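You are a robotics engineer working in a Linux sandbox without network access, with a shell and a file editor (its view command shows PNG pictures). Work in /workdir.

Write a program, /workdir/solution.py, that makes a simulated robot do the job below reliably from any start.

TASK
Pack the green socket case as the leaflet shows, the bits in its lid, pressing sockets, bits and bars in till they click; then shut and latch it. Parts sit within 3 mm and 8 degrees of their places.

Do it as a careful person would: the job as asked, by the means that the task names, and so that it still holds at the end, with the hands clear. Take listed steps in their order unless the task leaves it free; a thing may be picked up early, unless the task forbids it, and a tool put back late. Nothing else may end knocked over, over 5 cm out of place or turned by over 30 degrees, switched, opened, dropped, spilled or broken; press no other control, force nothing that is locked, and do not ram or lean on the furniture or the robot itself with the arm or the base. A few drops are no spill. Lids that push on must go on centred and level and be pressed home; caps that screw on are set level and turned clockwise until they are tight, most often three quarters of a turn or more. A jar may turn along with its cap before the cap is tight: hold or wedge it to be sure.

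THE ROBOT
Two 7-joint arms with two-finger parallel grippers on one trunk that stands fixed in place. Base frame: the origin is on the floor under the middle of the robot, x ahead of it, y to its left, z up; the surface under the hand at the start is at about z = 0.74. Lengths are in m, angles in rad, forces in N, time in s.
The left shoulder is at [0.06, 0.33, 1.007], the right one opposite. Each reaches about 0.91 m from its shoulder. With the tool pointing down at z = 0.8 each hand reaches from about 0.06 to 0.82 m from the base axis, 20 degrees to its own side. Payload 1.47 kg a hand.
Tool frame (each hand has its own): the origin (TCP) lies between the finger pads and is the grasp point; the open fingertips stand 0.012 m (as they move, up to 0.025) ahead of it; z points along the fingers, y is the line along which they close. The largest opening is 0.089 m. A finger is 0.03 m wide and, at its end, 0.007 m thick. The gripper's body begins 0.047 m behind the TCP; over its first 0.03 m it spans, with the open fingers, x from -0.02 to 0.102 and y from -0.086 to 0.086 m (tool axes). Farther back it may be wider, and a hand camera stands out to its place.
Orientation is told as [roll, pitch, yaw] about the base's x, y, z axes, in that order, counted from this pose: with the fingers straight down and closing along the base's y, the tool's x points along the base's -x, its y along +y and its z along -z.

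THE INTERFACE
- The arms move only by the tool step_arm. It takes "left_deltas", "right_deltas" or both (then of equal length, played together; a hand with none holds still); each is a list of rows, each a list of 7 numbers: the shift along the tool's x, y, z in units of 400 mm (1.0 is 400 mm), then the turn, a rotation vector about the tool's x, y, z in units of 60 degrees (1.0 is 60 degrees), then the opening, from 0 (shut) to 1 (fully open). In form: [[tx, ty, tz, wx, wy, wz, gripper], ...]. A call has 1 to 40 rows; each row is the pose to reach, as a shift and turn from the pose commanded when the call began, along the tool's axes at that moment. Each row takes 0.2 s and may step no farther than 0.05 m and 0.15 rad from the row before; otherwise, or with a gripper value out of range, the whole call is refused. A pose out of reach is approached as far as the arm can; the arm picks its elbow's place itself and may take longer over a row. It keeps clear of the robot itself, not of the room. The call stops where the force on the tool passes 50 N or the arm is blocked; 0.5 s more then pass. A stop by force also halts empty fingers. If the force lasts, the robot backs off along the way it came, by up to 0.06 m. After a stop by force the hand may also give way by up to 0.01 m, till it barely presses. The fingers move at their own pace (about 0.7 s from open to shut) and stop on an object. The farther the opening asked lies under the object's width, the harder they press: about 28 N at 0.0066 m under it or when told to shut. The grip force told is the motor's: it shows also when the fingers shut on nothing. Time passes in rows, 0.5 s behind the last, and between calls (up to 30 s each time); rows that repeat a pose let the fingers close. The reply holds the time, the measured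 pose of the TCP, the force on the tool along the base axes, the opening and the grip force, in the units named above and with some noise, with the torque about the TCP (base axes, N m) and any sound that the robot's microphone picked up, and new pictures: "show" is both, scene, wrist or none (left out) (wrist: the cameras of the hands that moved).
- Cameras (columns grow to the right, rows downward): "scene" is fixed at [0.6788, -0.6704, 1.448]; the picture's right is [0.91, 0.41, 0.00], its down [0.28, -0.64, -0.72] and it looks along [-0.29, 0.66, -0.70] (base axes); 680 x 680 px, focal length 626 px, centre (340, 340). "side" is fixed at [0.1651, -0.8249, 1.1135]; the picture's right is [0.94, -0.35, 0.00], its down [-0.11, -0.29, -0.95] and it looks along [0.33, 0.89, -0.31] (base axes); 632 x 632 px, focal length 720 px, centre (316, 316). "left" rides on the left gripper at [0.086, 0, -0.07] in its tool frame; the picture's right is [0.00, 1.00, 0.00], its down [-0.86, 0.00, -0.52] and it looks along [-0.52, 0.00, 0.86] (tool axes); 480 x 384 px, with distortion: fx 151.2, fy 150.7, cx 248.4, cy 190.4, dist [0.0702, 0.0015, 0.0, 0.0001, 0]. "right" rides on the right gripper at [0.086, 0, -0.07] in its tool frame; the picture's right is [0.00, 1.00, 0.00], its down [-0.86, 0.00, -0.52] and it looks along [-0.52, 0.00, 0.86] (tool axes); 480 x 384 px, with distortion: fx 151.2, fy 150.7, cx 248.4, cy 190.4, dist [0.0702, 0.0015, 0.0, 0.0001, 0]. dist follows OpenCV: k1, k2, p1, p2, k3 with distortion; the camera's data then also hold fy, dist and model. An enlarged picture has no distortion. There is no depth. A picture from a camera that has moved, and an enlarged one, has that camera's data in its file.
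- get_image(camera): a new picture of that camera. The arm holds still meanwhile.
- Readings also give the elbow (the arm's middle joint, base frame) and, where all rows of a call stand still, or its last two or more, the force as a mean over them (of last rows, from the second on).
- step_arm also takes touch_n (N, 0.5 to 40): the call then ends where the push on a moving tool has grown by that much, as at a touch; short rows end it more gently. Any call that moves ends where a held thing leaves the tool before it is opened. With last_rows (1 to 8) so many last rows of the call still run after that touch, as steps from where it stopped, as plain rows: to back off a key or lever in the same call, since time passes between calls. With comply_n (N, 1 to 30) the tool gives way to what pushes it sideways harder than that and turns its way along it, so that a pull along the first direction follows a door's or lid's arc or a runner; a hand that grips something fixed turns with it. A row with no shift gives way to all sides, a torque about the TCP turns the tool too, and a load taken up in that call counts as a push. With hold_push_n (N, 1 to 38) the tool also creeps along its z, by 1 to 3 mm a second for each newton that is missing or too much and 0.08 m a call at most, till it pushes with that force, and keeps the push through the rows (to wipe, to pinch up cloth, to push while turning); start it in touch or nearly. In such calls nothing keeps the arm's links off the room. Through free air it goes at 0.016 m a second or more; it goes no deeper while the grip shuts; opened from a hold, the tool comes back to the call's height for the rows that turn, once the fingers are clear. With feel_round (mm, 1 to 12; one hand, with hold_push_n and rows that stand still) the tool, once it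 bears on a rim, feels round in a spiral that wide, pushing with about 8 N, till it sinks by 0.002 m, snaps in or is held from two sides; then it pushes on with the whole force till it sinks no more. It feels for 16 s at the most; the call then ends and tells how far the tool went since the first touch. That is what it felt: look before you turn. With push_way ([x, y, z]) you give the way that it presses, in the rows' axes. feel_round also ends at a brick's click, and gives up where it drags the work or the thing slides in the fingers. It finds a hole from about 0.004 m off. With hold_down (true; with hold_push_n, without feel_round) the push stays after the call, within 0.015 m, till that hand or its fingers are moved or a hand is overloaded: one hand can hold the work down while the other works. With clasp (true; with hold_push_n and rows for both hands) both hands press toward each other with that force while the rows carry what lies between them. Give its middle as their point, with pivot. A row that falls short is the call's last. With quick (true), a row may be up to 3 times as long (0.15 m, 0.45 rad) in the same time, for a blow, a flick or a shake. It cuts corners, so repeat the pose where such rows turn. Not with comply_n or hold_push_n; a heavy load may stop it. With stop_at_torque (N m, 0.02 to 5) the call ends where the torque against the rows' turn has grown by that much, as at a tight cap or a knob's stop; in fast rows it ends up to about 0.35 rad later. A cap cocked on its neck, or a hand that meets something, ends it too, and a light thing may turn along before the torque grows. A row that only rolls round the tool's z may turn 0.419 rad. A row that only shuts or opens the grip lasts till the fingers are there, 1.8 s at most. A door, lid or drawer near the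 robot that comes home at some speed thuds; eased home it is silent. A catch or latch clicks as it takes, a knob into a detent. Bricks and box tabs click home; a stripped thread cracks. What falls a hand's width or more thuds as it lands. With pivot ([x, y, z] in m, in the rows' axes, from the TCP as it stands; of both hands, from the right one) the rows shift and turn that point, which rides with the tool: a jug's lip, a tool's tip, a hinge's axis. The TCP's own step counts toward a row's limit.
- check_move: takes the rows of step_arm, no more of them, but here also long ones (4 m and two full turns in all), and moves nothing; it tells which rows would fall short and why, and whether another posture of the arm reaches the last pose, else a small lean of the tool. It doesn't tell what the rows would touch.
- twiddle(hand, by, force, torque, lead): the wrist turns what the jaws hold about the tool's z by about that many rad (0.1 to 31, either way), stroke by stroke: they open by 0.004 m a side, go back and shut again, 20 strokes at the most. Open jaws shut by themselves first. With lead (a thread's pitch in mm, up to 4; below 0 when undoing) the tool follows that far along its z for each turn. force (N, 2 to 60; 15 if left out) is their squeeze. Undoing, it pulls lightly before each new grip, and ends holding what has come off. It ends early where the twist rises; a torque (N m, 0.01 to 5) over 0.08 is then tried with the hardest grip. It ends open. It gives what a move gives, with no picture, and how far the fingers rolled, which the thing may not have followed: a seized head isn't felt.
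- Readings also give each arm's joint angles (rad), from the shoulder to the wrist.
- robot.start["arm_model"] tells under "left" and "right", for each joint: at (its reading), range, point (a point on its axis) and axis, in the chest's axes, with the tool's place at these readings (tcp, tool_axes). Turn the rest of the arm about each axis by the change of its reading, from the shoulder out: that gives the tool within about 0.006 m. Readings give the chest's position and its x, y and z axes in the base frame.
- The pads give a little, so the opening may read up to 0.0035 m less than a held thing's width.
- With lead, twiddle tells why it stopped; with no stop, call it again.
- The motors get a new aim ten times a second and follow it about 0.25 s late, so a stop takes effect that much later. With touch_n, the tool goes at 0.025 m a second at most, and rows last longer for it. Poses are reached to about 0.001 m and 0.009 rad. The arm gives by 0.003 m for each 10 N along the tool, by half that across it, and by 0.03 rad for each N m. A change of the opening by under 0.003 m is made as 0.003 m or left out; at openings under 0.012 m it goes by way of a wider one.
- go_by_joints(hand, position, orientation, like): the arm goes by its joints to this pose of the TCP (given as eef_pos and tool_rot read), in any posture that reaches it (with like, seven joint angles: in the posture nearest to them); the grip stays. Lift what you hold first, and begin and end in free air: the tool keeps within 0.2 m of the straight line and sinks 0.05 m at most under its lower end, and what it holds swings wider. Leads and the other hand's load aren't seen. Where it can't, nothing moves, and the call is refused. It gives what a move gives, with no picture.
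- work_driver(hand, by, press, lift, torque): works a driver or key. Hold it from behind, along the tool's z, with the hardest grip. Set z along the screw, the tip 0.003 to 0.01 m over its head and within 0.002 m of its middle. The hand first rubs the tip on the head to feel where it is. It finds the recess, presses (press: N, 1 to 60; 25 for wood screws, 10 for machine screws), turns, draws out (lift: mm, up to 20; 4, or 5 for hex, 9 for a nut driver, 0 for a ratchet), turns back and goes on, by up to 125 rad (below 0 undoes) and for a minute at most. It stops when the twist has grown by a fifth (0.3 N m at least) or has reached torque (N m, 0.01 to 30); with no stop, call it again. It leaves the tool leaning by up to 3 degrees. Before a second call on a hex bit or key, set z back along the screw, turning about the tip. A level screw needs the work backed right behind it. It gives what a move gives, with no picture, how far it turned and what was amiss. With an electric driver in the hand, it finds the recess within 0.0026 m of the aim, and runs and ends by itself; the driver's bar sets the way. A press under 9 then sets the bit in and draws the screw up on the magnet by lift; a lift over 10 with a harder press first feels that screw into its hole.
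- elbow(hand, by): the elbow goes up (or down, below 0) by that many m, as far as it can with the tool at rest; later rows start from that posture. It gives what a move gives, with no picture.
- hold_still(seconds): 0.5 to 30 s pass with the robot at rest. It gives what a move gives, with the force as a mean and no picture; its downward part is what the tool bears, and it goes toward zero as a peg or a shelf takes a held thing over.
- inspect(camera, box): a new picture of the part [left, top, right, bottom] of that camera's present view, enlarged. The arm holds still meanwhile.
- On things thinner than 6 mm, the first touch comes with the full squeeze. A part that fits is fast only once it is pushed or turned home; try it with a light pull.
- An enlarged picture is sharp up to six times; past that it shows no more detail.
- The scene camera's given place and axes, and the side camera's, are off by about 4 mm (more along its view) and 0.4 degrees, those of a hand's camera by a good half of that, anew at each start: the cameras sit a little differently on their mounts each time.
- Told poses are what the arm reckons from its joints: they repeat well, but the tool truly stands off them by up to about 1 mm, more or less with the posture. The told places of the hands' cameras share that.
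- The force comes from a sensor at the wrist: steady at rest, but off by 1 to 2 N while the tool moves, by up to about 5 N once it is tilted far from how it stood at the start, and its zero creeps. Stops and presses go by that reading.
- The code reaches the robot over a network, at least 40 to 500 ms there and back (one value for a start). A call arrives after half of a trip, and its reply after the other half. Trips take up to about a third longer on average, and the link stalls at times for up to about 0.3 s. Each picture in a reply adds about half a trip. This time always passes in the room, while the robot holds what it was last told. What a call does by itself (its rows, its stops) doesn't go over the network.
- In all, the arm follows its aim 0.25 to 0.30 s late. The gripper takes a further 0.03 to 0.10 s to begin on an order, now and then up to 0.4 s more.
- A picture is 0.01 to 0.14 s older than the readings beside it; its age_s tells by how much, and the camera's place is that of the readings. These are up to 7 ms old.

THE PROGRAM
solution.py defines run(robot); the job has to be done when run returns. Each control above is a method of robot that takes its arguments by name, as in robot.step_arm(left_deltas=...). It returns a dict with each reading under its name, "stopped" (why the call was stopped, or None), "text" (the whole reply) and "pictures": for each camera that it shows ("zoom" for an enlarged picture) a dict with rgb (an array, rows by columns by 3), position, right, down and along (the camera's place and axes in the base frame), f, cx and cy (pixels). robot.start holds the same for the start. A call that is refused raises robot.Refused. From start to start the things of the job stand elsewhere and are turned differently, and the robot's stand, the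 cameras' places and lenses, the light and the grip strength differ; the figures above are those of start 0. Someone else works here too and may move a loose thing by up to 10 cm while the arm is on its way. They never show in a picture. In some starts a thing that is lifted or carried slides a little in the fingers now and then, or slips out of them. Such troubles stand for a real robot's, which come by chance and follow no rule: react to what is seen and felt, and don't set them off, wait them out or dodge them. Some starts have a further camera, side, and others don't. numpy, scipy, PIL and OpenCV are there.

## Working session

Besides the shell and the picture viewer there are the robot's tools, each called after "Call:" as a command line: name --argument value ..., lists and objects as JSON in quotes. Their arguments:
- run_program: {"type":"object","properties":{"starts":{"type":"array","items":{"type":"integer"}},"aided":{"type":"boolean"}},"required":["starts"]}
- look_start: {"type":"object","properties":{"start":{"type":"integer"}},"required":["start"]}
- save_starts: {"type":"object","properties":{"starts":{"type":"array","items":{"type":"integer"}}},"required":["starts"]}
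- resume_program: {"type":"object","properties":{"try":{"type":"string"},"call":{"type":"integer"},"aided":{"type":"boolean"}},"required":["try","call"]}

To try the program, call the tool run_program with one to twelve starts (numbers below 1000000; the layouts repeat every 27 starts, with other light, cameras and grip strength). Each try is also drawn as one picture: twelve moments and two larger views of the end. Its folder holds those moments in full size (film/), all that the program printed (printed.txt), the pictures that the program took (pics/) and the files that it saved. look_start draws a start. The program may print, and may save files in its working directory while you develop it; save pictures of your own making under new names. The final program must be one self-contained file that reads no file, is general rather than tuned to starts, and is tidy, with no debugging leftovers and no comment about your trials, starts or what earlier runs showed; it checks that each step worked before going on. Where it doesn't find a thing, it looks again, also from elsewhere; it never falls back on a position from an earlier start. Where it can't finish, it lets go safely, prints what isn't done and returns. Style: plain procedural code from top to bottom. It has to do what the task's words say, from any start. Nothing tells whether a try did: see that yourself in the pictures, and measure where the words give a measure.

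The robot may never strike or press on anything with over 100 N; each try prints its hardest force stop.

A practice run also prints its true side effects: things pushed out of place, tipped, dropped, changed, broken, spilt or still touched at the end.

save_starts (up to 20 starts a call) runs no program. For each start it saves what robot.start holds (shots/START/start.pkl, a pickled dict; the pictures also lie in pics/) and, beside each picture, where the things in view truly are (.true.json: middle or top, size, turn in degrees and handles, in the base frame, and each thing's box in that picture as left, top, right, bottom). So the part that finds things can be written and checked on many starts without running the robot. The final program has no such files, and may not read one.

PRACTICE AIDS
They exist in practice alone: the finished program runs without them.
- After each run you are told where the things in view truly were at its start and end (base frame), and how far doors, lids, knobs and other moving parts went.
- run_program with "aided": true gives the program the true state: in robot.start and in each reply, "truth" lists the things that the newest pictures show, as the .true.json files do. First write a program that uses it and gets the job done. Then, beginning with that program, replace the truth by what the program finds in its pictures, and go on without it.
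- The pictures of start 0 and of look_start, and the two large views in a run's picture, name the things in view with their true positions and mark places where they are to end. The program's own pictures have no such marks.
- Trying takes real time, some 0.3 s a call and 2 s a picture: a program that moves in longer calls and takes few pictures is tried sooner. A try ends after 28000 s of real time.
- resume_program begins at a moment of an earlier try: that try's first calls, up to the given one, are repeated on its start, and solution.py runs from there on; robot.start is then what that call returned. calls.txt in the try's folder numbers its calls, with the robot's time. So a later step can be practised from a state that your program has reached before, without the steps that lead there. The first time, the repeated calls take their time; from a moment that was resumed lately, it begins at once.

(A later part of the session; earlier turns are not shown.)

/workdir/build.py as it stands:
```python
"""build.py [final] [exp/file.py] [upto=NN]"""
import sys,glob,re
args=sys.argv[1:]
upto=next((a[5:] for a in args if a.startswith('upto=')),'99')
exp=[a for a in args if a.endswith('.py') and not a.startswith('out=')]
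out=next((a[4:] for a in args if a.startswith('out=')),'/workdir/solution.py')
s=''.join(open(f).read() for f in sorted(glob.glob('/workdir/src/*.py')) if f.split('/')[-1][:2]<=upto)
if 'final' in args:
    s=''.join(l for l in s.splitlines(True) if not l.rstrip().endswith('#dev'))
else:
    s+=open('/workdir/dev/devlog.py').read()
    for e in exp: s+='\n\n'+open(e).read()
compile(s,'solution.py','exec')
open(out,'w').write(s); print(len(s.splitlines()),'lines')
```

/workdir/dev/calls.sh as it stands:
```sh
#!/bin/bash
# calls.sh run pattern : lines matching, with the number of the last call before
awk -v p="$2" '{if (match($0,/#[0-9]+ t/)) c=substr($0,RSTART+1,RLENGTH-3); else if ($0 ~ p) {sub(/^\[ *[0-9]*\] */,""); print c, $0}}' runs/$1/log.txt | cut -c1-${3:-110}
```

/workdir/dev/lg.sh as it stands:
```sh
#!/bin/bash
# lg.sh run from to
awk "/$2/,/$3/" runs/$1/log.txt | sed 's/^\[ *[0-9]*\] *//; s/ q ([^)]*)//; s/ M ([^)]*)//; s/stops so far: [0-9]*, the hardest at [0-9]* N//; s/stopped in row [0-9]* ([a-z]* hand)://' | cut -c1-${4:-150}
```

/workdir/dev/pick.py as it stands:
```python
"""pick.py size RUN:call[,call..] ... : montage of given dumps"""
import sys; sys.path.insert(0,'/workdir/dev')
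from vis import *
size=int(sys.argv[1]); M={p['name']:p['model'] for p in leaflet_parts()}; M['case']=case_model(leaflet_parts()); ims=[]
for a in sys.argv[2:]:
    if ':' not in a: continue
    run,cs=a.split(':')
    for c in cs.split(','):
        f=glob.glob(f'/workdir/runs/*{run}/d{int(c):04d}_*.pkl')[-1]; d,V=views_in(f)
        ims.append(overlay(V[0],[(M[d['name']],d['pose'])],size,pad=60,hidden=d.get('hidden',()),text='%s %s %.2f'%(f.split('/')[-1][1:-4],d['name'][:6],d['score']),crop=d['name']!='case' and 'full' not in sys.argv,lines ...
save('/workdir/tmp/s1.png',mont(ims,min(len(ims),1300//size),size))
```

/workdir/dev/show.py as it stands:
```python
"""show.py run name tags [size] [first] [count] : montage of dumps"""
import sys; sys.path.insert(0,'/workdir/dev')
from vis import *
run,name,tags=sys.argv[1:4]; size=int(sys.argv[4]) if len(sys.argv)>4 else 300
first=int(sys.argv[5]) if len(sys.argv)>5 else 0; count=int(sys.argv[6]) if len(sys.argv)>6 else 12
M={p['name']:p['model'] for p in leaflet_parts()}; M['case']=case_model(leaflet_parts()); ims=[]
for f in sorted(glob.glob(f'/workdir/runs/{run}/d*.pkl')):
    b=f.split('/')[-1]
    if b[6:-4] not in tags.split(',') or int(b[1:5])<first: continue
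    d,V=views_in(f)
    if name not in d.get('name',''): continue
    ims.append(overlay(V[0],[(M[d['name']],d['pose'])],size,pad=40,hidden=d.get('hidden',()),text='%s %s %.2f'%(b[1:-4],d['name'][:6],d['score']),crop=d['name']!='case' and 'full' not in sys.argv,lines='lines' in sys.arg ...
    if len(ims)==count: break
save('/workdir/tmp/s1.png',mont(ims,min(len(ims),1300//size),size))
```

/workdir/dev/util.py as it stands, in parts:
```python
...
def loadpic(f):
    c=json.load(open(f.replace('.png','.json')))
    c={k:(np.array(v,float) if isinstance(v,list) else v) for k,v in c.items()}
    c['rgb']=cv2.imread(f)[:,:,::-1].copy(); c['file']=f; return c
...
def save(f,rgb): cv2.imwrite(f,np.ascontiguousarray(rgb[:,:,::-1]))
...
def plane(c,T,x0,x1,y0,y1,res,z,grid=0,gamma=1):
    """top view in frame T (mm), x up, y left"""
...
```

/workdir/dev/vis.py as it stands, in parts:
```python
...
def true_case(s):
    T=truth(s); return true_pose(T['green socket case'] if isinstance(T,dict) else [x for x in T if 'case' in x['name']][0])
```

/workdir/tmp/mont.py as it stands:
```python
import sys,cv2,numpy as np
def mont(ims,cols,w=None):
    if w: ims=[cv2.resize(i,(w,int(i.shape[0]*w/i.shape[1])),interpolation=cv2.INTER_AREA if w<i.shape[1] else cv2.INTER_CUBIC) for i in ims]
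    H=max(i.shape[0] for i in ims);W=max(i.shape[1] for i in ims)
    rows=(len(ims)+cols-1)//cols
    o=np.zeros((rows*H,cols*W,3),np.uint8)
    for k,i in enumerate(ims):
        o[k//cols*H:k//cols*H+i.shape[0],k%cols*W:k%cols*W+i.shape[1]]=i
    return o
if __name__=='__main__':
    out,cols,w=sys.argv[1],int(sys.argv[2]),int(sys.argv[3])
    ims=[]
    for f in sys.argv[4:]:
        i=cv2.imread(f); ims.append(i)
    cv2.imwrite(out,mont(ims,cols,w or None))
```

View /workdir/tmp/s1.png

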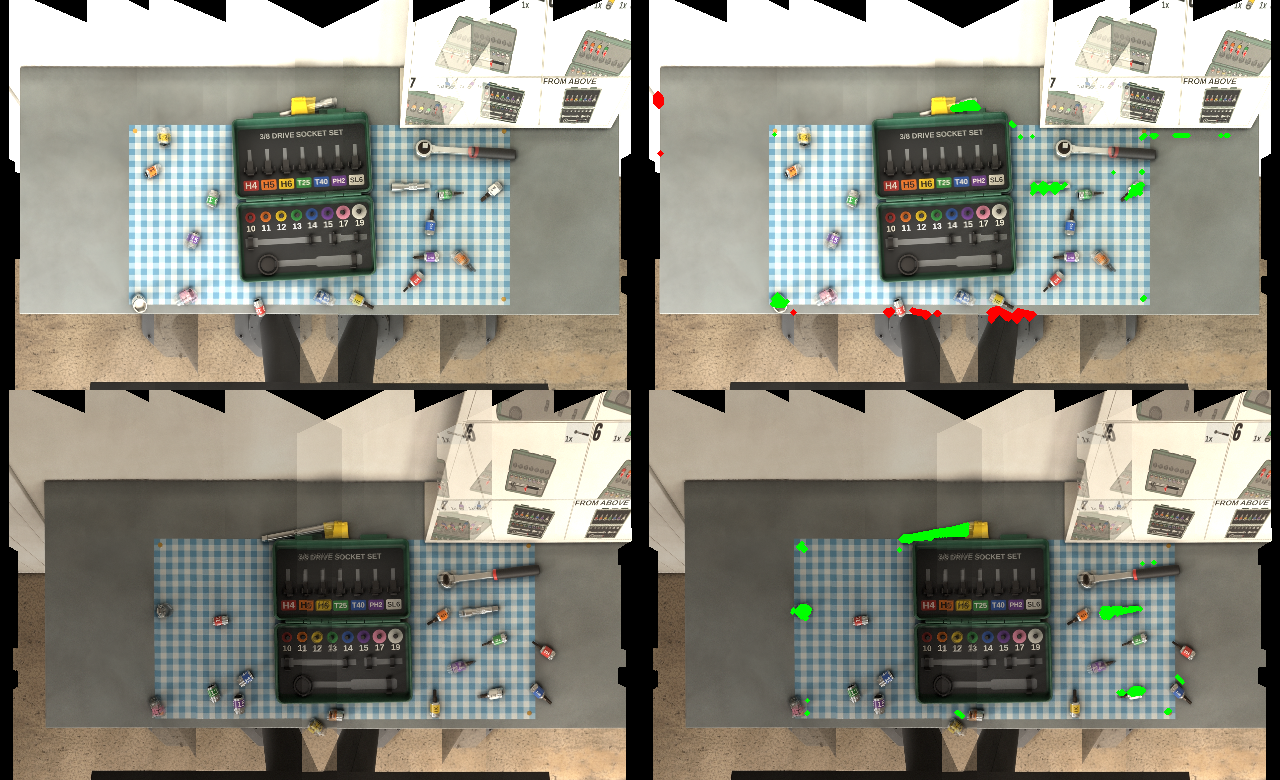

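```bash
cd /workdir && timeout 200 python3 dev/pick.py 430 152:673,766,818,1381,1525,1572 full; bash dev/lg.sh 024_start152 "sight long bar .3.5" "met something" 170 | head; grep -B3 "met something over the long" runs/024_start152/log.txt | grep TOUCH | sed 's/ q (.*//' | cut -c1-140; cat dev/util.py | head -70
```

```text
sight long bar (3.5 1.8 0.0) 0.4 deg 0.57
#675 t892 l n3 (692.7 37.4 801.2) (100 -0 21) err (0.1 -0.2 0.4) F (0.5 0.3 0.4) w 16.7/17.0 g0  stops so far: 1
#676 t894 l n11 (693.3 37.8 782.5) (100 0 21) err (0.7 0.2 11.7) F (1.0 0.6 1.0) w 16.7/17.0 g0 {'touch_n': 5} stops so far: 1 |  TOUCH
!!!!! the fingers met something over the long bar
[1235]    #676 t894 l n11 (693.3 37.8 782.5) (100 0 21) err (0.7 0.2 11.7) F (1.0 0.6 1.0) w 16.7/17.0 g0
[1312]    #724 t955 l n11 (687.1 57.7 791.6) (100 -0 21) err (0.1 0.1 21.3) F (0.4 0.9 0.8) w 16.7/17.0 g0
[1394]    #769 t1012 r n11 (687.8 48.9 794.8) (-80 -0 34) err (0.3 -0.4 25.4) F (-0.3 -1.1 0.1) w 17.3/17.0 g0
[1482]    #821 t1080 l n11 (689.7 35.8 790.8) (101 0 1) err (-0.3 0.2 22.5) F (0.1 0.2 1.1) w 16.7/17.0 g0
[1558]    #868 t1139 l n11 (698.4 19.8 778.5) (102 11 21) err (0.6 0.2 6.8) F (0.2 0.8 0.9) w 16.7/17.0 g0
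[2293]    #1286 t1707 l n11 (685.7 57.2 791.8) (-80 0 -21) err (0.2 0.4 21.5) F (0.0 1.1 0.9) w 16.7/17.0 g0
[2350]    #1333 t1763 l n11 (697.8 18.9 778.3) (-78 -11 -21) err (0.8 0.6 6.6) F (-0.3 0.2 1.1) w 16.4/17.0 g0
[2415]    #1384 t1827 l n11 (686.0 56.7 790.5) (100 0 1) err (-0.3 0.1 22.7) F (0.0 0.2 1.3) w 17.3/17.0 g0
[2470]    #1429 t1878 r n11 (695.1 9.4 781.8) (-80 0 34) err (0.8 -0.3 11.4) F (-0.3 -0.9 0.1) w 16.7/17.0 g0
[2531]    #1478 t1938 l n11 (689.1 64.7 781.0) (100 -0 36) err (1.2 0.8 11.9) F (2.8 1.3 0.9) w 16.0/17.0 g0
[2599]    #1528 t2004 l n11 (691.3 50.2 779.2) (100 -0 56) err (0.9 0.2 12.3) F (1.2 0.7 0.7) w 16.7/17.0 g0
import json,glob,pickle,numpy as np,cv2,sys
import resource; resource.setrlimit(resource.RLIMIT_DATA,(1500<<20,1500<<20))
sys.path.insert(0,'/workdir/tmp')
from mont import mont
def truth(s):
    T={}
    for f in glob.glob(f'/workdir/shots/{s}/pics/*.true.json'):
        for t in json.load(open(f))['things']: T[t['name']]=t
    return T
def start(s): return pickle.load(open(f'/workdir/shots/{s}/start.pkl','rb'))
def loadpic(f):
    c=json.load(open(f.replace('.png','.json')))
    c={k:(np.array(v,float) if isinstance(v,list) else v) for k,v in c.items()}
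    c['rgb']=cv2.imread(f)[:,:,::-1].copy(); c['file']=f; return c
def proj(c,P):
    d=np.asarray(P,float)-c['position']; z=d@c['along']; x=d@c['right']/z; y=d@c['down']/z
    if 'dist' in c:
        k1,k2,p1,p2,k3=c['dist']; r2=x*x+y*y; s=1+k1*r2+k2*r2*r2+k3*r2**3
        x,y=x*s+2*p1*x*y+p2*(r2+2*x*x),y*s+p1*(r2+2*y*y)+2*p2*x*y
    return np.stack([c['cx']+c['f']*x,c['cy']+c.get('fy',c['f'])*y],-1)
def ortho(c,x0,x1,y0,y1,res,z):
    xs=np.arange(x1,x0,-res); ys=np.arange(y1,y0,-res)
    X,Y=np.meshgrid(xs,ys,indexing='ij'); uv=proj(c,np.stack([X,Y,0*X+z],-1)).astype(np.float32)-.5
    return cv2.remap(c['rgb'],uv[...,0],uv[...,1],cv2.INTER_LINEAR)
def save(f,rgb): cv2.imwrite(f,np.ascontiguousarray(rgb[:,:,::-1]))
def fat(v):
    if isinstance(v,dict): return {k:(cv2.imdecode(np.frombuffer(x,np.uint8),1) if k=='rgb' else fat(x)) for k,x in v.items()}
    if isinstance(v,(list,tuple)): return type(v)(fat(x) for x in v)
    return v
def load(f):
    d=fat(pickle.load(open(f,'rb'))); d['file']=f; return d
def loads(pat): return [load(f) for f in sorted(glob.glob(pat))]
def plane(c,T,x0,x1,y0,y1,res,z,grid=0,gamma=1):
    """top view in frame T (mm), x up, y left"""
    xs=np.arange(x1,x0,-res); ys=np.arange(y1,y0,-res)
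    X,Y=np.meshgrid(xs,ys,indexing='ij'); P=np.stack([X,Y,0*X+z],-1)/1000@T[:3,:3].T+T[:3,3]
    uv=proj(c,P).astype(np.float32)-.5
    o=cv2.remap(c['rgb'],uv[...,0],uv[...,1],cv2.INTER_CUBIC)
    if gamma!=1: o=(255*(o/255.)**gamma).astype(np.uint8)
    if grid:
        g=o.copy()
        for a in range(int(np.ceil(y0/grid))*grid,int(y1)+1,grid):
            u=int(round((y1-a)/res)); cv2.line(g,(u,0),(u,9999),(0,255,255),1)
            for im in(o,g): cv2.putText(im,str(a),(u-8,12),0,0.4,(255,255,0),1)
        for a in range(int(np.ceil(x0/grid))*grid,int(x1)+1,grid):
            v=int(round((x1-a)/res)); cv2.line(g,(0,v),(9999,v),(0,255,255),1)
            for im in(o,g): cv2.putText(im,str(a),(0,v),0,0.4,(255,255,0),1)
        o=cv2.addWeighted(o,.8,g,.2,0)
    return o
def fixcam(c,x):
    from scipy.spatial.transform import Rotation as Rot
    c=dict(c); A=np.stack([c['right'],c['down'],c['along']],1); c['position']=c['position']+A@x[:3]; A=A@Rot.from_rotvec(x[3:6]).as_matrix()
    c['right'],c['down'],c['along']=A.T; return c
def ray(c,uv):
    uv=np.asarray(uv,float); return c['along']+((uv[...,0:1]-c['cx'])/c['f'])*c['right']+((uv[...,1:2]-c['cy'])/c['f'])*c['down']
def pr(v,P):
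    d=(P-v['camera'][:3,3])@v['camera'][:3,:3]; return d[...,:2]/d[...,2:]*v['f']+v['centre']-.5
def asview(d):
    c=d['picture']; T=np.eye(4); T[:3,3]=c['position']; T[:3,:3]=np.stack([c['right'],c['down'],c['along']],1)
    return dict(rgb=c['rgb'],f=c['f'],centre=np.array([c['cx'],c['cy']]),camera=T,hand=d['hand'],tool=d['pose'],width=d['width'],truth={t['name']:t for t in d.get('truth') or []})
def vplane(v,T,x0,x1,y0,y1,res,grid=5):
    X,Y=np.meshgrid(np.arange(x0,x1,res),np.arange(y1,y0,-res)); P=np.stack([X,Y,0*X],-1)/1000@T[:3,:3].T+T[:3,3]
    uv=pr(v,P).astype(np.float32); o=cv2.remap(v['rgb'],uv[...,0],uv[...,1],cv2.INTER_CUBIC); o=(255*(o/255.)**.75).astype(np.uint8)
    for a in range(int(np.ceil(x0/grid))*grid,int(x1),grid):
        u=int(round((a-x0)/res)); cv2.line(o,(u,0),(u,8),(255,0,0),1); m=o.shape[0]//2; cv2.line(o,(u,m-3),(u,m+3),(0,255,0),1)
        if a%(2*grid)==0: cv2.putText(o,str(a),(u-8,20),0,.4,(255,0,0),1)
    return oTraceback (most recent call last):
  File "/workdir/dev/pick.py", line 9, in <module>
    f=glob.glob(f'/workdir/runs/*{run}/d{int(c):04d}_*.pkl')[-1]; d,V=views_in(f)
      ~~~~~~~~~~~~~~~~~~~~~~~~~~~~~~~~~~~~~~~~~~~~~~~~~~~~~~^^^^
IndexError: list index out of range
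```

View /workdir/tmp/s1.png

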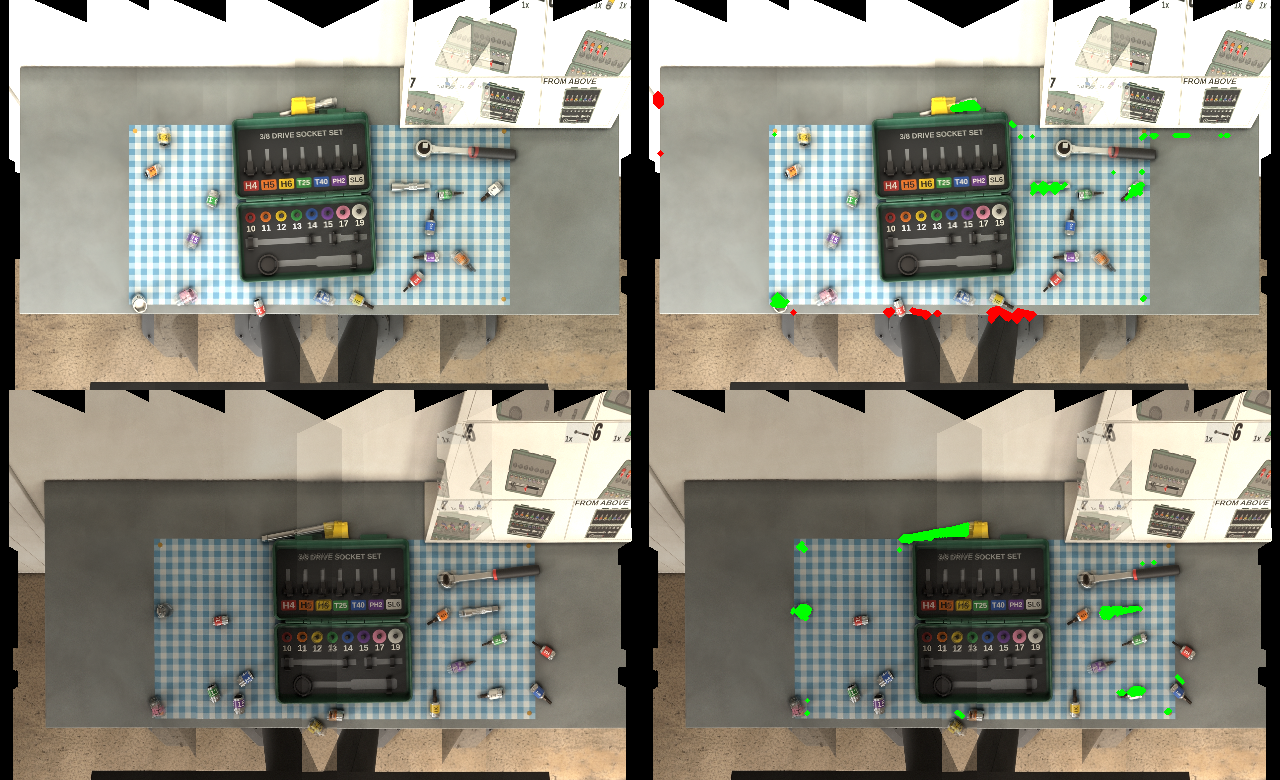

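```bash
cd /workdir && timeout 200 python3 dev/show.py 024_start152 "long bar" sight 320 0 16 full; cp tmp/s1.png tmp/s2.png; cat > tmp/lb.py <<'E'
import sys; sys.path.insert(0,'/workdir/dev')
from vis import *
ims=[]
for s in range(27):
    c=loadpic(f'/workdir/shots/{s}/pics/000_scene.png'); T=true_case(s)
    o=plane(c,T,-130,340,-260,260,2.4,8).copy(); cv2.putText(o,str(s),(3,14),0,.5,(255,0,0),2); ims.append(o)
ims+= [ims[0]*0]*3
save('/workdir/tmp/s1.png',np.vstack([np.hstack(ims[i:i+6]) for i in range(0,30,6)]))
E
timeout 200 python3 tmp/lb.py
```

```text
(no output)
```

View /workdir/tmp/s2.png

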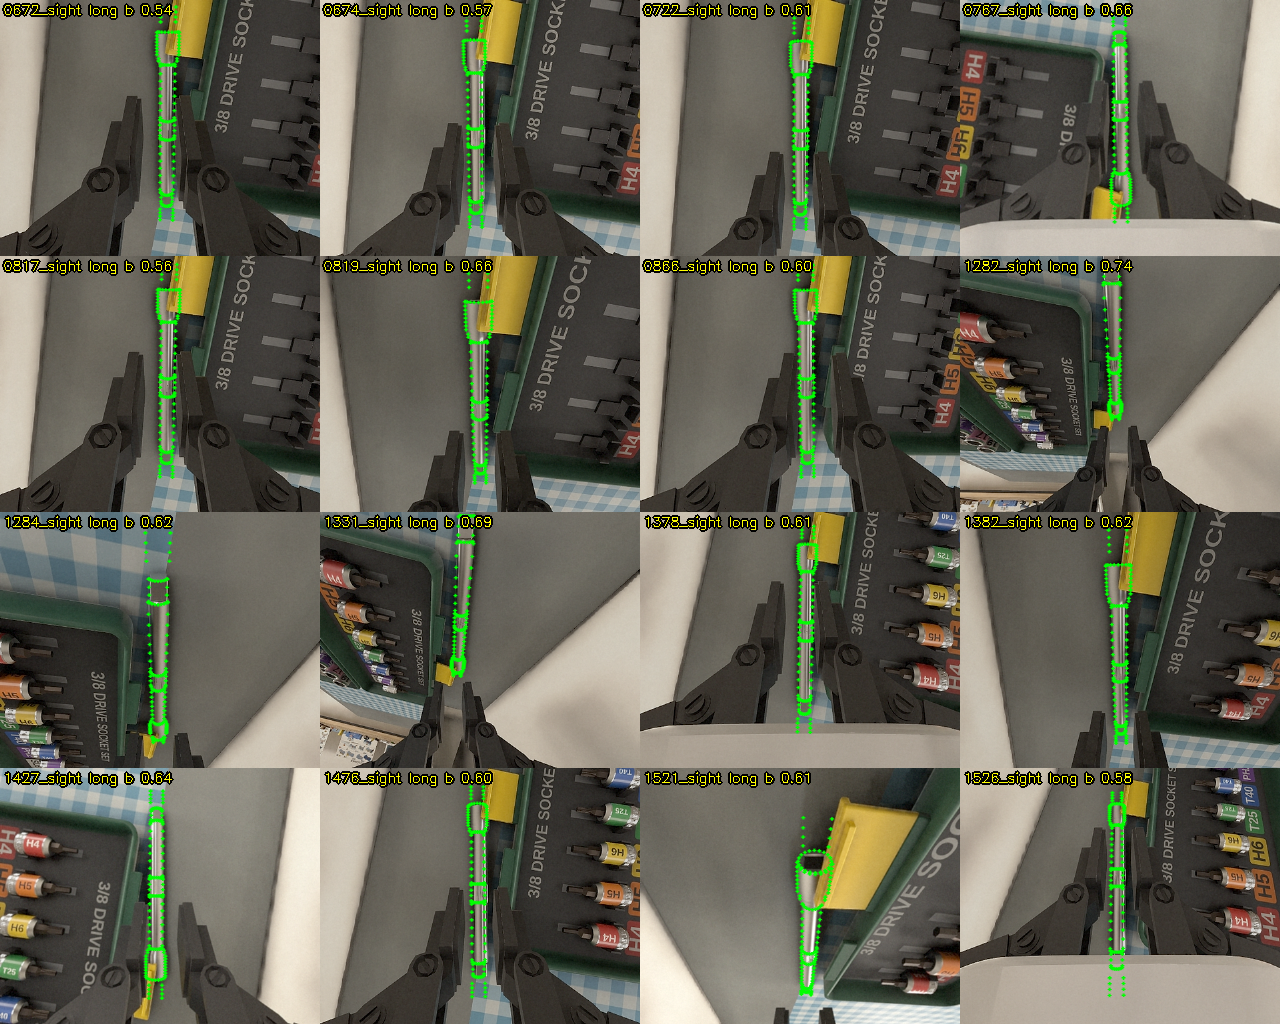

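View /workdir/tmp/s1.png

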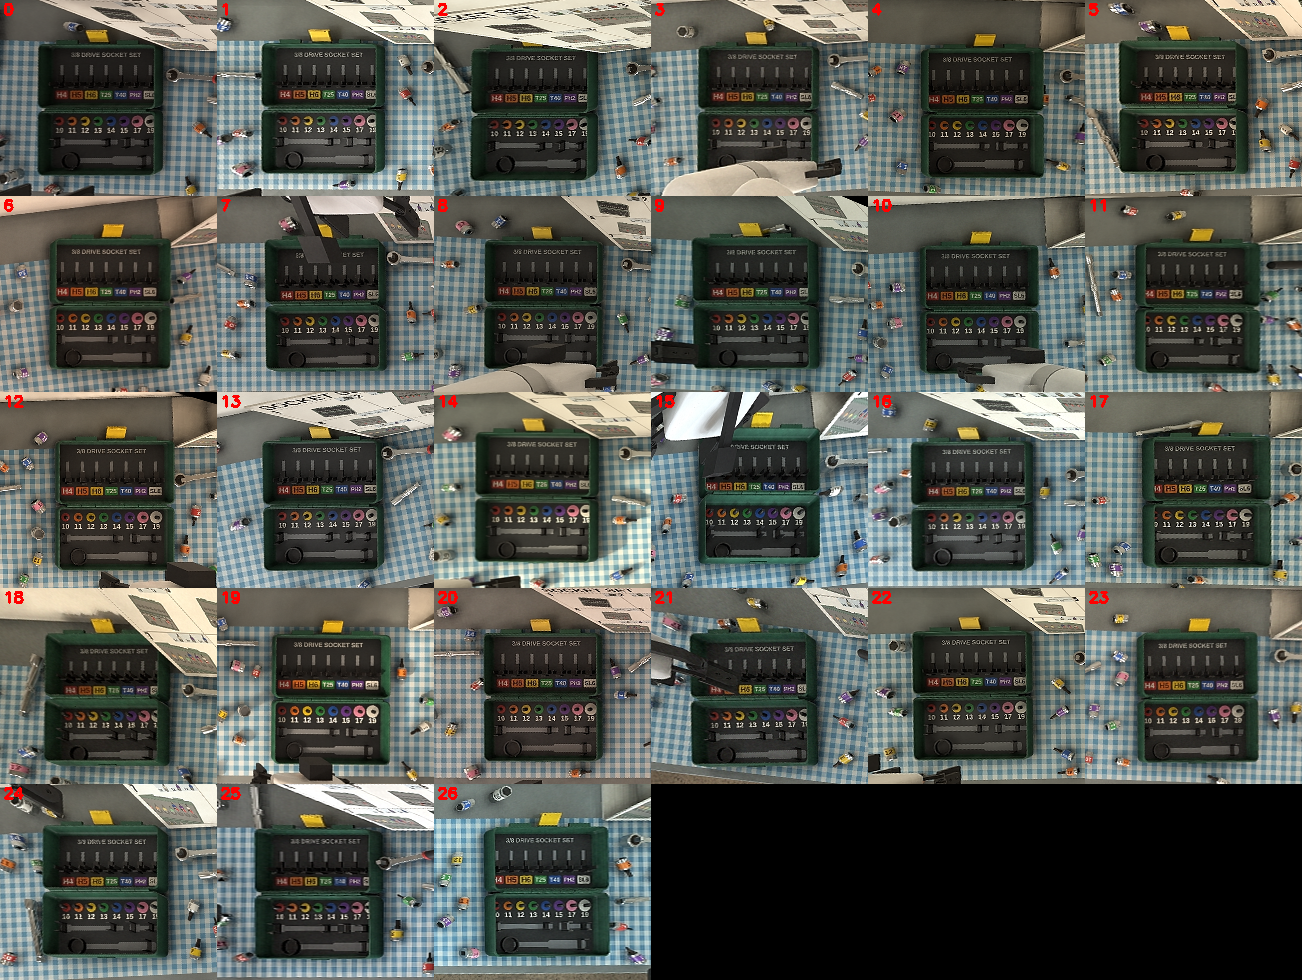

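```bash
cd /workdir && bash dev/calls.sh 024_start154 "13 mm|14 mm|10 mm|survey|!!!!|on peg|top at" 110 | grep -v match | head -90
```

```text
33 survey (430.3 -14.1 740.0) []
33 --- move 10 mm socket right (-0 -35) cost 3.6 (536.0 272.0 755.0)
42 sight 10 mm socket (0.8 -0.2 0.0) 1.2 deg 0.71
48 held 10 mm socket (1.0 -0.1 0.3) 1.1 deg 0.65
53 --- move 10 mm socket left (0 0) cost 0.0 seat
58 sight 10 mm socket (1.0 -0.1 0.0) 0.0 deg 0.72
64 held 10 mm socket (0.7 0.2 -0.0) 0.1 deg 0.78
67 held 10 mm socket (-0.1 0.1 0.0) 0.3 deg 0.77
71 contact 10 mm socket (-0.2 -0.2 7.7)
75 held 10 mm socket (0.1 0.1 0.1) 1.2 deg 0.78
75 on peg (-0.2 -0.4 6.9) 1.4 deg
82 top at (7.5)
93 ===== 10 mm socket clicked False
93 !!!!! the 10 mm socket has not gone home
95 --- move 10 mm socket left (0 0) cost 1.6 seat
100 sight 10 mm socket (-1.6 6.6 4.0) 28.9 deg 0.78
100 --- move 10 mm socket left (0 0) cost 1.7 seat
105 sight 10 mm socket (-0.0 0.2 -1.2) 1.0 deg 0.75
110 held 10 mm socket (-1.1 -0.1 0.5) 1.5 deg 0.69
114 held 10 mm socket (0.2 -0.2 -0.1) 1.0 deg 0.74
118 contact 10 mm socket (0.1 -0.1 6.3)
122 held 10 mm socket (-0.5 0.2 0.3) 1.4 deg 0.73
122 on peg (-0.2 0.9 4.3) 1.2 deg
129 top at (7.4)
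142 ===== 10 mm socket clicked False
142 !!!!! the 10 mm socket has not gone home
144 --- move 10 mm socket left (0 0) cost 1.6 seat
149 sight 10 mm socket (-0.5 -8.5 3.6) 33.9 deg 0.64
149 --- move 10 mm socket left (0 0) cost 0.2 seat
154 sight 10 mm socket (-2.7 -0.4 -0.4) 9.0 deg 0.78
160 held 10 mm socket (1.7 -0.1 -0.6) 8.3 deg 0.72
160 !!!!! the 10 mm socket has slid in the fingers
164 held 10 mm socket (-0.0 0.0 0.0) 0.4 deg 0.72
170 --- move 10 mm socket left (0 0) cost 0.0 seat
173 sight 10 mm socket (-1.6 2.4 0.0) 0.0 deg 0.69
179 held 10 mm socket (0.3 0.2 0.2) 0.5 deg 0.76
182 held 10 mm socket (-0.1 -0.1 0.3) 0.7 deg 0.76
186 contact 10 mm socket (-0.0 0.4 8.0)
190 held 10 mm socket (0.0 0.1 0.0) 1.3 deg 0.76
190 on peg (-0.1 0.3 6.8) 1.6 deg
197 top at (7.2)
208 ===== 10 mm socket clicked False
208 !!!!! the 10 mm socket has not gone home
210 --- move 10 mm socket left (0 0) cost 1.6 seat
215 sight 10 mm socket (-2.0 6.0 4.5) 29.8 deg 0.74
215 --- move 10 mm socket left (0 0) cost 1.2 seat
220 sight 10 mm socket (0.0 0.5 -0.3) 1.1 deg 0.79
225 held 10 mm socket (-0.4 -0.3 0.1) 0.8 deg 0.69
228 held 10 mm socket (-0.2 0.0 0.3) 1.1 deg 0.70
232 contact 10 mm socket (0.3 -0.1 6.5)
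236 held 10 mm socket (-0.7 0.2 0.3) 0.8 deg 0.73
236 on peg (-0.5 1.2 4.5) 0.6 deg
243 top at (7.0)
257 ===== 10 mm socket clicked False
257 !!!!! the 10 mm socket has not gone home
282 !!!!! the left hand was stopped: stopped in row 6 (left hand): the held thing left the tool; the commanded
316 survey (429.4 -16.1 740.0) []
385 !!!!! the 11 mm socket does not go into its seat
444 on peg (-0.2 0.6 5.2) 0.7 deg
451 top at (5.5)
493 on peg (-0.3 -0.0 4.7) 1.0 deg
500 top at (4.3)
506 --- move 13 mm socket left (0 0) cost 6.6 (392.0 192.0 749.5)
509 sight 13 mm socket (0.4 -2.7 0.0) 0.6 deg 0.70
515 held 13 mm socket (0.2 0.0 0.3) 0.7 deg 0.71
520 --- move 13 mm socket right (-0 -35) cost 3.5 (392.0 192.0 755.0)
525 sight 13 mm socket (1.1 0.0 0.0) 0.1 deg 0.68
531 !!!!! the right hand was stopped: stopped in row 15 (right hand): the held thing left the tool; the comman
567 survey (429.5 -14.5 740.0) []
567 --- move 13 mm socket left (0 0) cost 0.0 seat
578 sight 13 mm socket (1.3 -1.4 0.0) 0.0 deg 0.75
585 held 13 mm socket (0.6 0.2 0.1) 0.2 deg 0.73
588 held 13 mm socket (-0.2 -0.0 0.2) 0.3 deg 0.74
592 contact 13 mm socket (0.1 0.4 8.4)
596 held 13 mm socket (0.1 -0.1 0.4) 2.2 deg 0.72
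596 on peg (0.3 0.4 6.5) 2.3 deg
603 top at (8.0)
615 ===== 13 mm socket clicked False
615 !!!!! the 13 mm socket has not gone home
617 --- move 13 mm socket left (0 0) cost 1.6 seat
622 sight 13 mm socket (-0.2 6.7 3.7) 31.4 deg 0.69
622 --- move 13 mm socket left (0 0) cost 1.7 seat
627 sight 13 mm socket (0.3 0.2 -0.4) 1.2 deg 0.70
634 held 13 mm socket (-0.2 0.3 0.1) 0.6 deg 0.73
637 held 13 mm socket (-0.0 -0.0 0.1) 0.5 deg 0.72
641 contact 13 mm socket (-0.1 0.6 5.5)
645 held 13 mm socket (-0.3 -0.1 0.1) 0.9 deg 0.72
645 on peg (0.1 0.4 5.1) 0.9 deg
652 top at (7.3)
665 ===== 13 mm socket clicked False
```

```bash
cd /workdir && grep -E "#(7[1-9]|8[0-9]|9[0-3]|13[0-9]|14[0-2]|19[7-9]|20[0-8]) t" runs/024_start154/log.txt | sed 's/^\[ *[0-9]*\] *//; s/ q ([^)]*)//;s/stops so far.*//' | cut -c1-150;  timeout 200 python3 dev/show.py 024_start154 "socket" sight 320 95 8; cat dev/seats.py
```

```text
#71 t121 l n5 (478.0 95.7 797.4) (90 -0 -1) err (-0.2 -0.2 9.7) F (-0.4 1.2 0.5) w 16.8/0.0 g28 M (-0.10 0.01 0.00) {'touch_n': 3} stopped in row 4 (l
#72 t122 l n1 (478.3 95.8 796.5) (90 0 -1) err (0.3 0.1 3.1) F (-2.4 2.1 6.0) w 16.8/0.0 g28 M (-0.03 0.08 0.00)  
#73 t123 l n1 (478.2 95.9 796.2) (90 -0 -0) err (1.7 -0.4 5.3) F (-2.5 1.8 9.0) w 16.8/0.0 g28 M (-0.05 0.05 0.01)  
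#74 t124 l n1 (477.7 96.1 796.0) (90 -1 -0) err (2.8 -0.8 7.6) F (-2.3 1.9 12.0) w 16.8/0.0 g29 M (-0.09 0.07 0.01)  
#75 t126 l n1 (477.9 96.1 796.2) (90 -0 -0) err (0.2 0.0 0.2) F (0.3 -1.3 0.0) w 16.8/0.0 g28 M (-0.22 -0.05 0.01)  
#78 t129 l n1 (477.8 97.2 796.3) (90 -0 -0) err (0.1 1.1 0.3) F (-0.2 0.8 -0.2) w 20.7/20.8 g0 M (-0.11 -0.01 0.01)  
#79 t130 l n2 (477.8 96.8 813.6) (90 -0 -0) err (0.1 0.7 0.3) F (-0.3 0.5 -0.4) w 20.7/20.8 g0 M (-0.07 -0.02 0.01)  
#80 t131 l n1 (477.8 96.8 813.3) (90 -0 -0) err (-0.2 0.7 0.0) F (-0.4 0.7 -0.3) w 20.7/20.8 g0 M (-0.09 -0.04 0.01)  
#81 t133 l n1 (478.3 96.8 813.5) (90 -0 -0) err (0.3 0.7 0.2) F (-0.4 0.5 -0.1) w 0.0/0.0 g23 M (-0.08 -0.05 0.00)  
#82 t135 l n7 (478.6 96.7 806.8) (90 -0 -0) err (0.6 0.6 12.5) F (-0.8 0.6 0.1) w 0.0/0.0 g23 M (-0.10 -0.12 0.01) {'touch_n': 4} stopped in row 5 (le
#83 t136 l n1 (478.8 96.2 806.6) (90 -0 -0) err (0.2 -0.5 3.8) F (-0.7 1.3 4.5) w 0.0/0.0 g23 M (-0.03 -0.05 0.01)  
#84 t137 l n1 (478.9 96.6 805.5) (90 -1 0) err (2.6 -1.6 6.7) F (-1.1 1.5 10.3) w 0.0/0.0 g23 M (0.01 -0.04 0.01)  
#85 t138 l n1 (477.5 97.9 804.9) (90 -1 0) err (3.7 -1.4 10.1) F (-1.2 2.3 15.6) w 0.0/0.0 g22 M (0.06 0.00 0.02)  
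#86 t140 l n1 (477.4 98.2 804.7) (90 -1 -0) err (4.4 -1.0 12.4) F (-1.0 3.5 18.9) w 0.0/0.0 g22 M (0.09 0.01 0.02)  
#87 t141 l n1 (477.4 98.3 804.6) (90 -1 -0) err (5.1 -0.6 14.8) F (-2.5 4.2 22.8) w 0.0/0.0 g22 M (0.13 0.03 0.01)  
#88 t142 l n1 (477.5 98.3 804.5) (90 -1 -0) err (6.0 -0.2 17.2) F (-3.9 7.2 28.9) w 0.0/0.0 g23 M (0.22 0.09 -0.03)  
#89 t143 l n1 (477.9 98.3 804.4) (90 -1 -0) err (7.2 0.3 19.6) F (-4.2 9.0 33.6) w 0.0/0.0 g22 M (0.29 0.12 -0.07)  
#90 t144 l n1 (477.9 98.2 804.4) (90 -1 -0) err (8.3 0.6 22.1) F (-3.4 9.7 37.0) w 0.0/0.0 g22 M (0.32 0.09 -0.01)  
#91 t145 l n1 (477.8 97.9 804.4) (90 -1 -0) err (9.4 0.7 24.6) F (-3.7 10.8 40.4) w 0.0/0.0 g22 M (0.36 0.10 0.00)  
#92 t147 l n2 (477.8 97.3 805.1) (90 -0 -0) err (0.0 -0.6 0.7) F (-0.9 0.2 0.5) w 0.0/0.0 g23 M (-0.03 -0.07 0.01)  
#93 t148 l n3 (477.0 98.3 835.0) (90 -0 -0) err (-0.8 0.4 0.0) F (0.0 0.6 -0.2) w 0.0/0.0 g23 M (-0.09 0.01 0.00)  
#130 t198 l n1 (478.5 95.2 805.2) (91 -0 0) err (1.4 -1.5 2.5) F (-0.4 0.4 4.3) w 0.0/0.0 g22 M (-0.20 0.01 -0.01)  
#131 t199 l n1 (475.6 95.2 805.1) (90 -1 1) err (1.7 -3.7 6.4) F (-1.1 -2.2 8.3) w 0.0/0.0 g22 M (-0.26 -0.02 0.01)  
#132 t200 l n1 (475.3 95.3 804.4) (90 -1 1) err (2.7 -5.8 9.7) F (-1.9 -3.4 13.7) w 0.0/0.0 g22 M (-0.33 -0.03 -0.02)  
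#133 t202 l n1 (475.3 95.2 804.1) (90 -1 1) err (3.0 -7.8 11.9) F (-2.4 -5.5 17.5) w 0.0/0.0 g22 M (-0.38 0.02 -0.04)  
#134 t203 l n1 (475.3 95.3 804.0) (90 -1 1) err (3.4 -9.8 14.3) F (-3.4 -6.9 20.7) w 0.0/0.0 g22 M (-0.47 0.03 0.00)  
#135 t204 l n1 (476.1 95.8 804.0) (90 -1 2) err (4.6 -11.3 16.8) F (-3.2 -8.3 23.5) w 0.0/0.0 g22 M (-0.57 0.05 0.06)  
#136 t205 l n1 (476.3 98.1 804.0) (90 -1 2) err (5.8 -10.8 19.3) F (-2.2 -7.5 27.7) w 0.0/0.0 g22 M (-0.62 0.06 0.05)  
#137 t206 l n1 (476.3 98.1 803.9) (90 -1 2) err (7.0 -10.9 21.7) F (-3.6 -6.0 32.4) w 0.0/0.0 g22 M (-0.62 0.10 0.03)  
#138 t207 l n1 (476.3 98.2 803.8) (90 -2 2) err (8.3 -11.0 24.1) F (-2.1 -6.1 36.3) w 0.0/0.0 g22 M (-0.67 0.09 0.04)  
#139 t209 l n1 (476.2 98.0 803.7) (90 -2 2) err (9.5 -11.4 26.5) F (-2.3 -5.3 39.8) w 0.0/0.0 g22 M (-0.67 0.07 0.05)  
#140 t210 l n1 (476.1 97.8 803.5) (90 -2 2) err (10.7 -12.0 28.8) F (-2.9 -5.0 44.8) w 0.0/0.0 g22 M (-0.77 0.10 0.08)  
#141 t211 l n2 (476.0 97.8 804.5) (90 -0 0) err (-0.1 0.0 1.0) F (-1.3 0.6 2.1) w 0.0/0.0 g22 M (-0.10 -0.01 0.00)  
#142 t213 l n3 (475.6 97.7 835.1) (90 0 0) err (-0.5 -0.1 0.1) F (-0.3 0.9 -0.3) w 0.0/0.0 g23 M (-0.12 -0.03 -0.01)  
#197 t295 l n7 (476.2 94.2 806.5) (90 0 0) err (-0.4 -0.1 12.2) F (-0.5 0.6 -0.2) w 0.0/0.0 g22 M (-0.09 -0.07 0.00) {'touch_n': 4} stopped in row 5 (
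#198 t296 l n1 (477.7 93.9 805.9) (90 -0 -0) err (1.5 -0.3 3.4) F (-1.1 1.7 5.8) w 0.0/0.0 g23 M (-0.06 -0.04 0.00)  
#199 t297 l n1 (476.6 94.6 805.5) (90 -1 0) err (3.6 -0.9 7.0) F (-0.4 2.6 10.3) w 0.0/0.0 g22 M (-0.07 0.00 0.00)  
#200 t299 l n1 (474.8 95.6 804.9) (90 -1 0) err (4.4 -0.7 10.4) F (-0.7 3.1 15.3) w 0.0/0.0 g22 M (0.03 0.01 0.02)  
#201 t300 l n1 (474.9 95.7 804.8) (90 -1 0) err (5.0 -0.4 12.8) F (-1.4 4.9 20.0) w 0.0/0.0 g22 M (0.10 0.05 -0.01)  
#202 t301 l n1 (475.2 95.7 804.6) (90 -1 -0) err (6.0 -0.0 15.1) F (-3.3 6.1 25.3) w 0.0/0.0 g22 M (0.17 0.09 -0.02)  
#203 t302 l n1 (475.2 95.8 804.6) (90 -1 -0) err (6.8 0.5 17.6) F (-2.4 7.1 28.7) w 0.0/0.0 g23 M (0.23 0.07 -0.01)  
#204 t303 l n1 (475.2 95.6 804.5) (90 -1 -0) err (7.8 0.8 20.0) F (-3.7 9.9 34.4) w 0.0/0.0 g22 M (0.35 0.10 -0.03)  
#205 t304 l n1 (475.2 95.4 804.5) (90 -1 -0) err (8.7 0.9 22.5) F (-3.2 9.8 37.2) w 0.0/0.0 g22 M (0.33 0.08 -0.03)  
#206 t306 l n1 (475.0 95.2 804.5) (90 -1 -0) err (9.5 0.9 25.0) F (-4.4 11.4 43.0) w 0.0/0.0 g22 M (0.42 0.14 -0.02)  
#207 t307 l n2 (475.6 94.6 805.0) (90 0 0) err (0.6 -0.6 0.5) F (-1.1 0.7 0.6) w 0.0/0.0 g23 M (-0.12 -0.06 -0.01)  
#208 t309 l n3 (475.5 95.0 835.5) (90 0 0) err (0.5 -0.2 0.5) F (-0.6 0.9 -0.3) w 0.0/0.0 g23 M (-0.12 -0.08 0.00)  
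import sys,re,glob
for run in sys.argv[1:]:
  for f in sorted(glob.glob(f'/workdir/runs/{run}/log.txt')):
    print('##',f.split('/')[-2]); cur=[]; peak=0; on=False
    for l in open(f):
        l=re.sub(r'^\[ *\d+\] *','',l.rstrip())
        if l.startswith('contact'):
            on=True; cur.append(re.sub(r'contact | mm socket','',l) if not cur else l[l.index('('):])
        elif on and l.startswith('#'):
            m=re.search(r'F \(([^)]*)\)',l); fz=float(m.group(1).split()[2]); peak=max(peak,fz)
            if fz<-2.5 and 'ratchet' not in cur[0]: cur.append('PULL%.0f'%fz)
            if 'heard' in l: cur.append('%s@%.0f'%(re.search(r'heard: *([a-z, ]*)',l).group(1).strip(),peak)); peak=0
        elif on and l.startswith(('on peg','press from','seated')):
            cur.append('F%.0f '%peak+l); peak=0
        elif on and l.startswith(('=====','!!!!!')):
            print(' '.join(cur),'' if 'True' in l else l[:60]); cur=[]; on=False; peak=0
```

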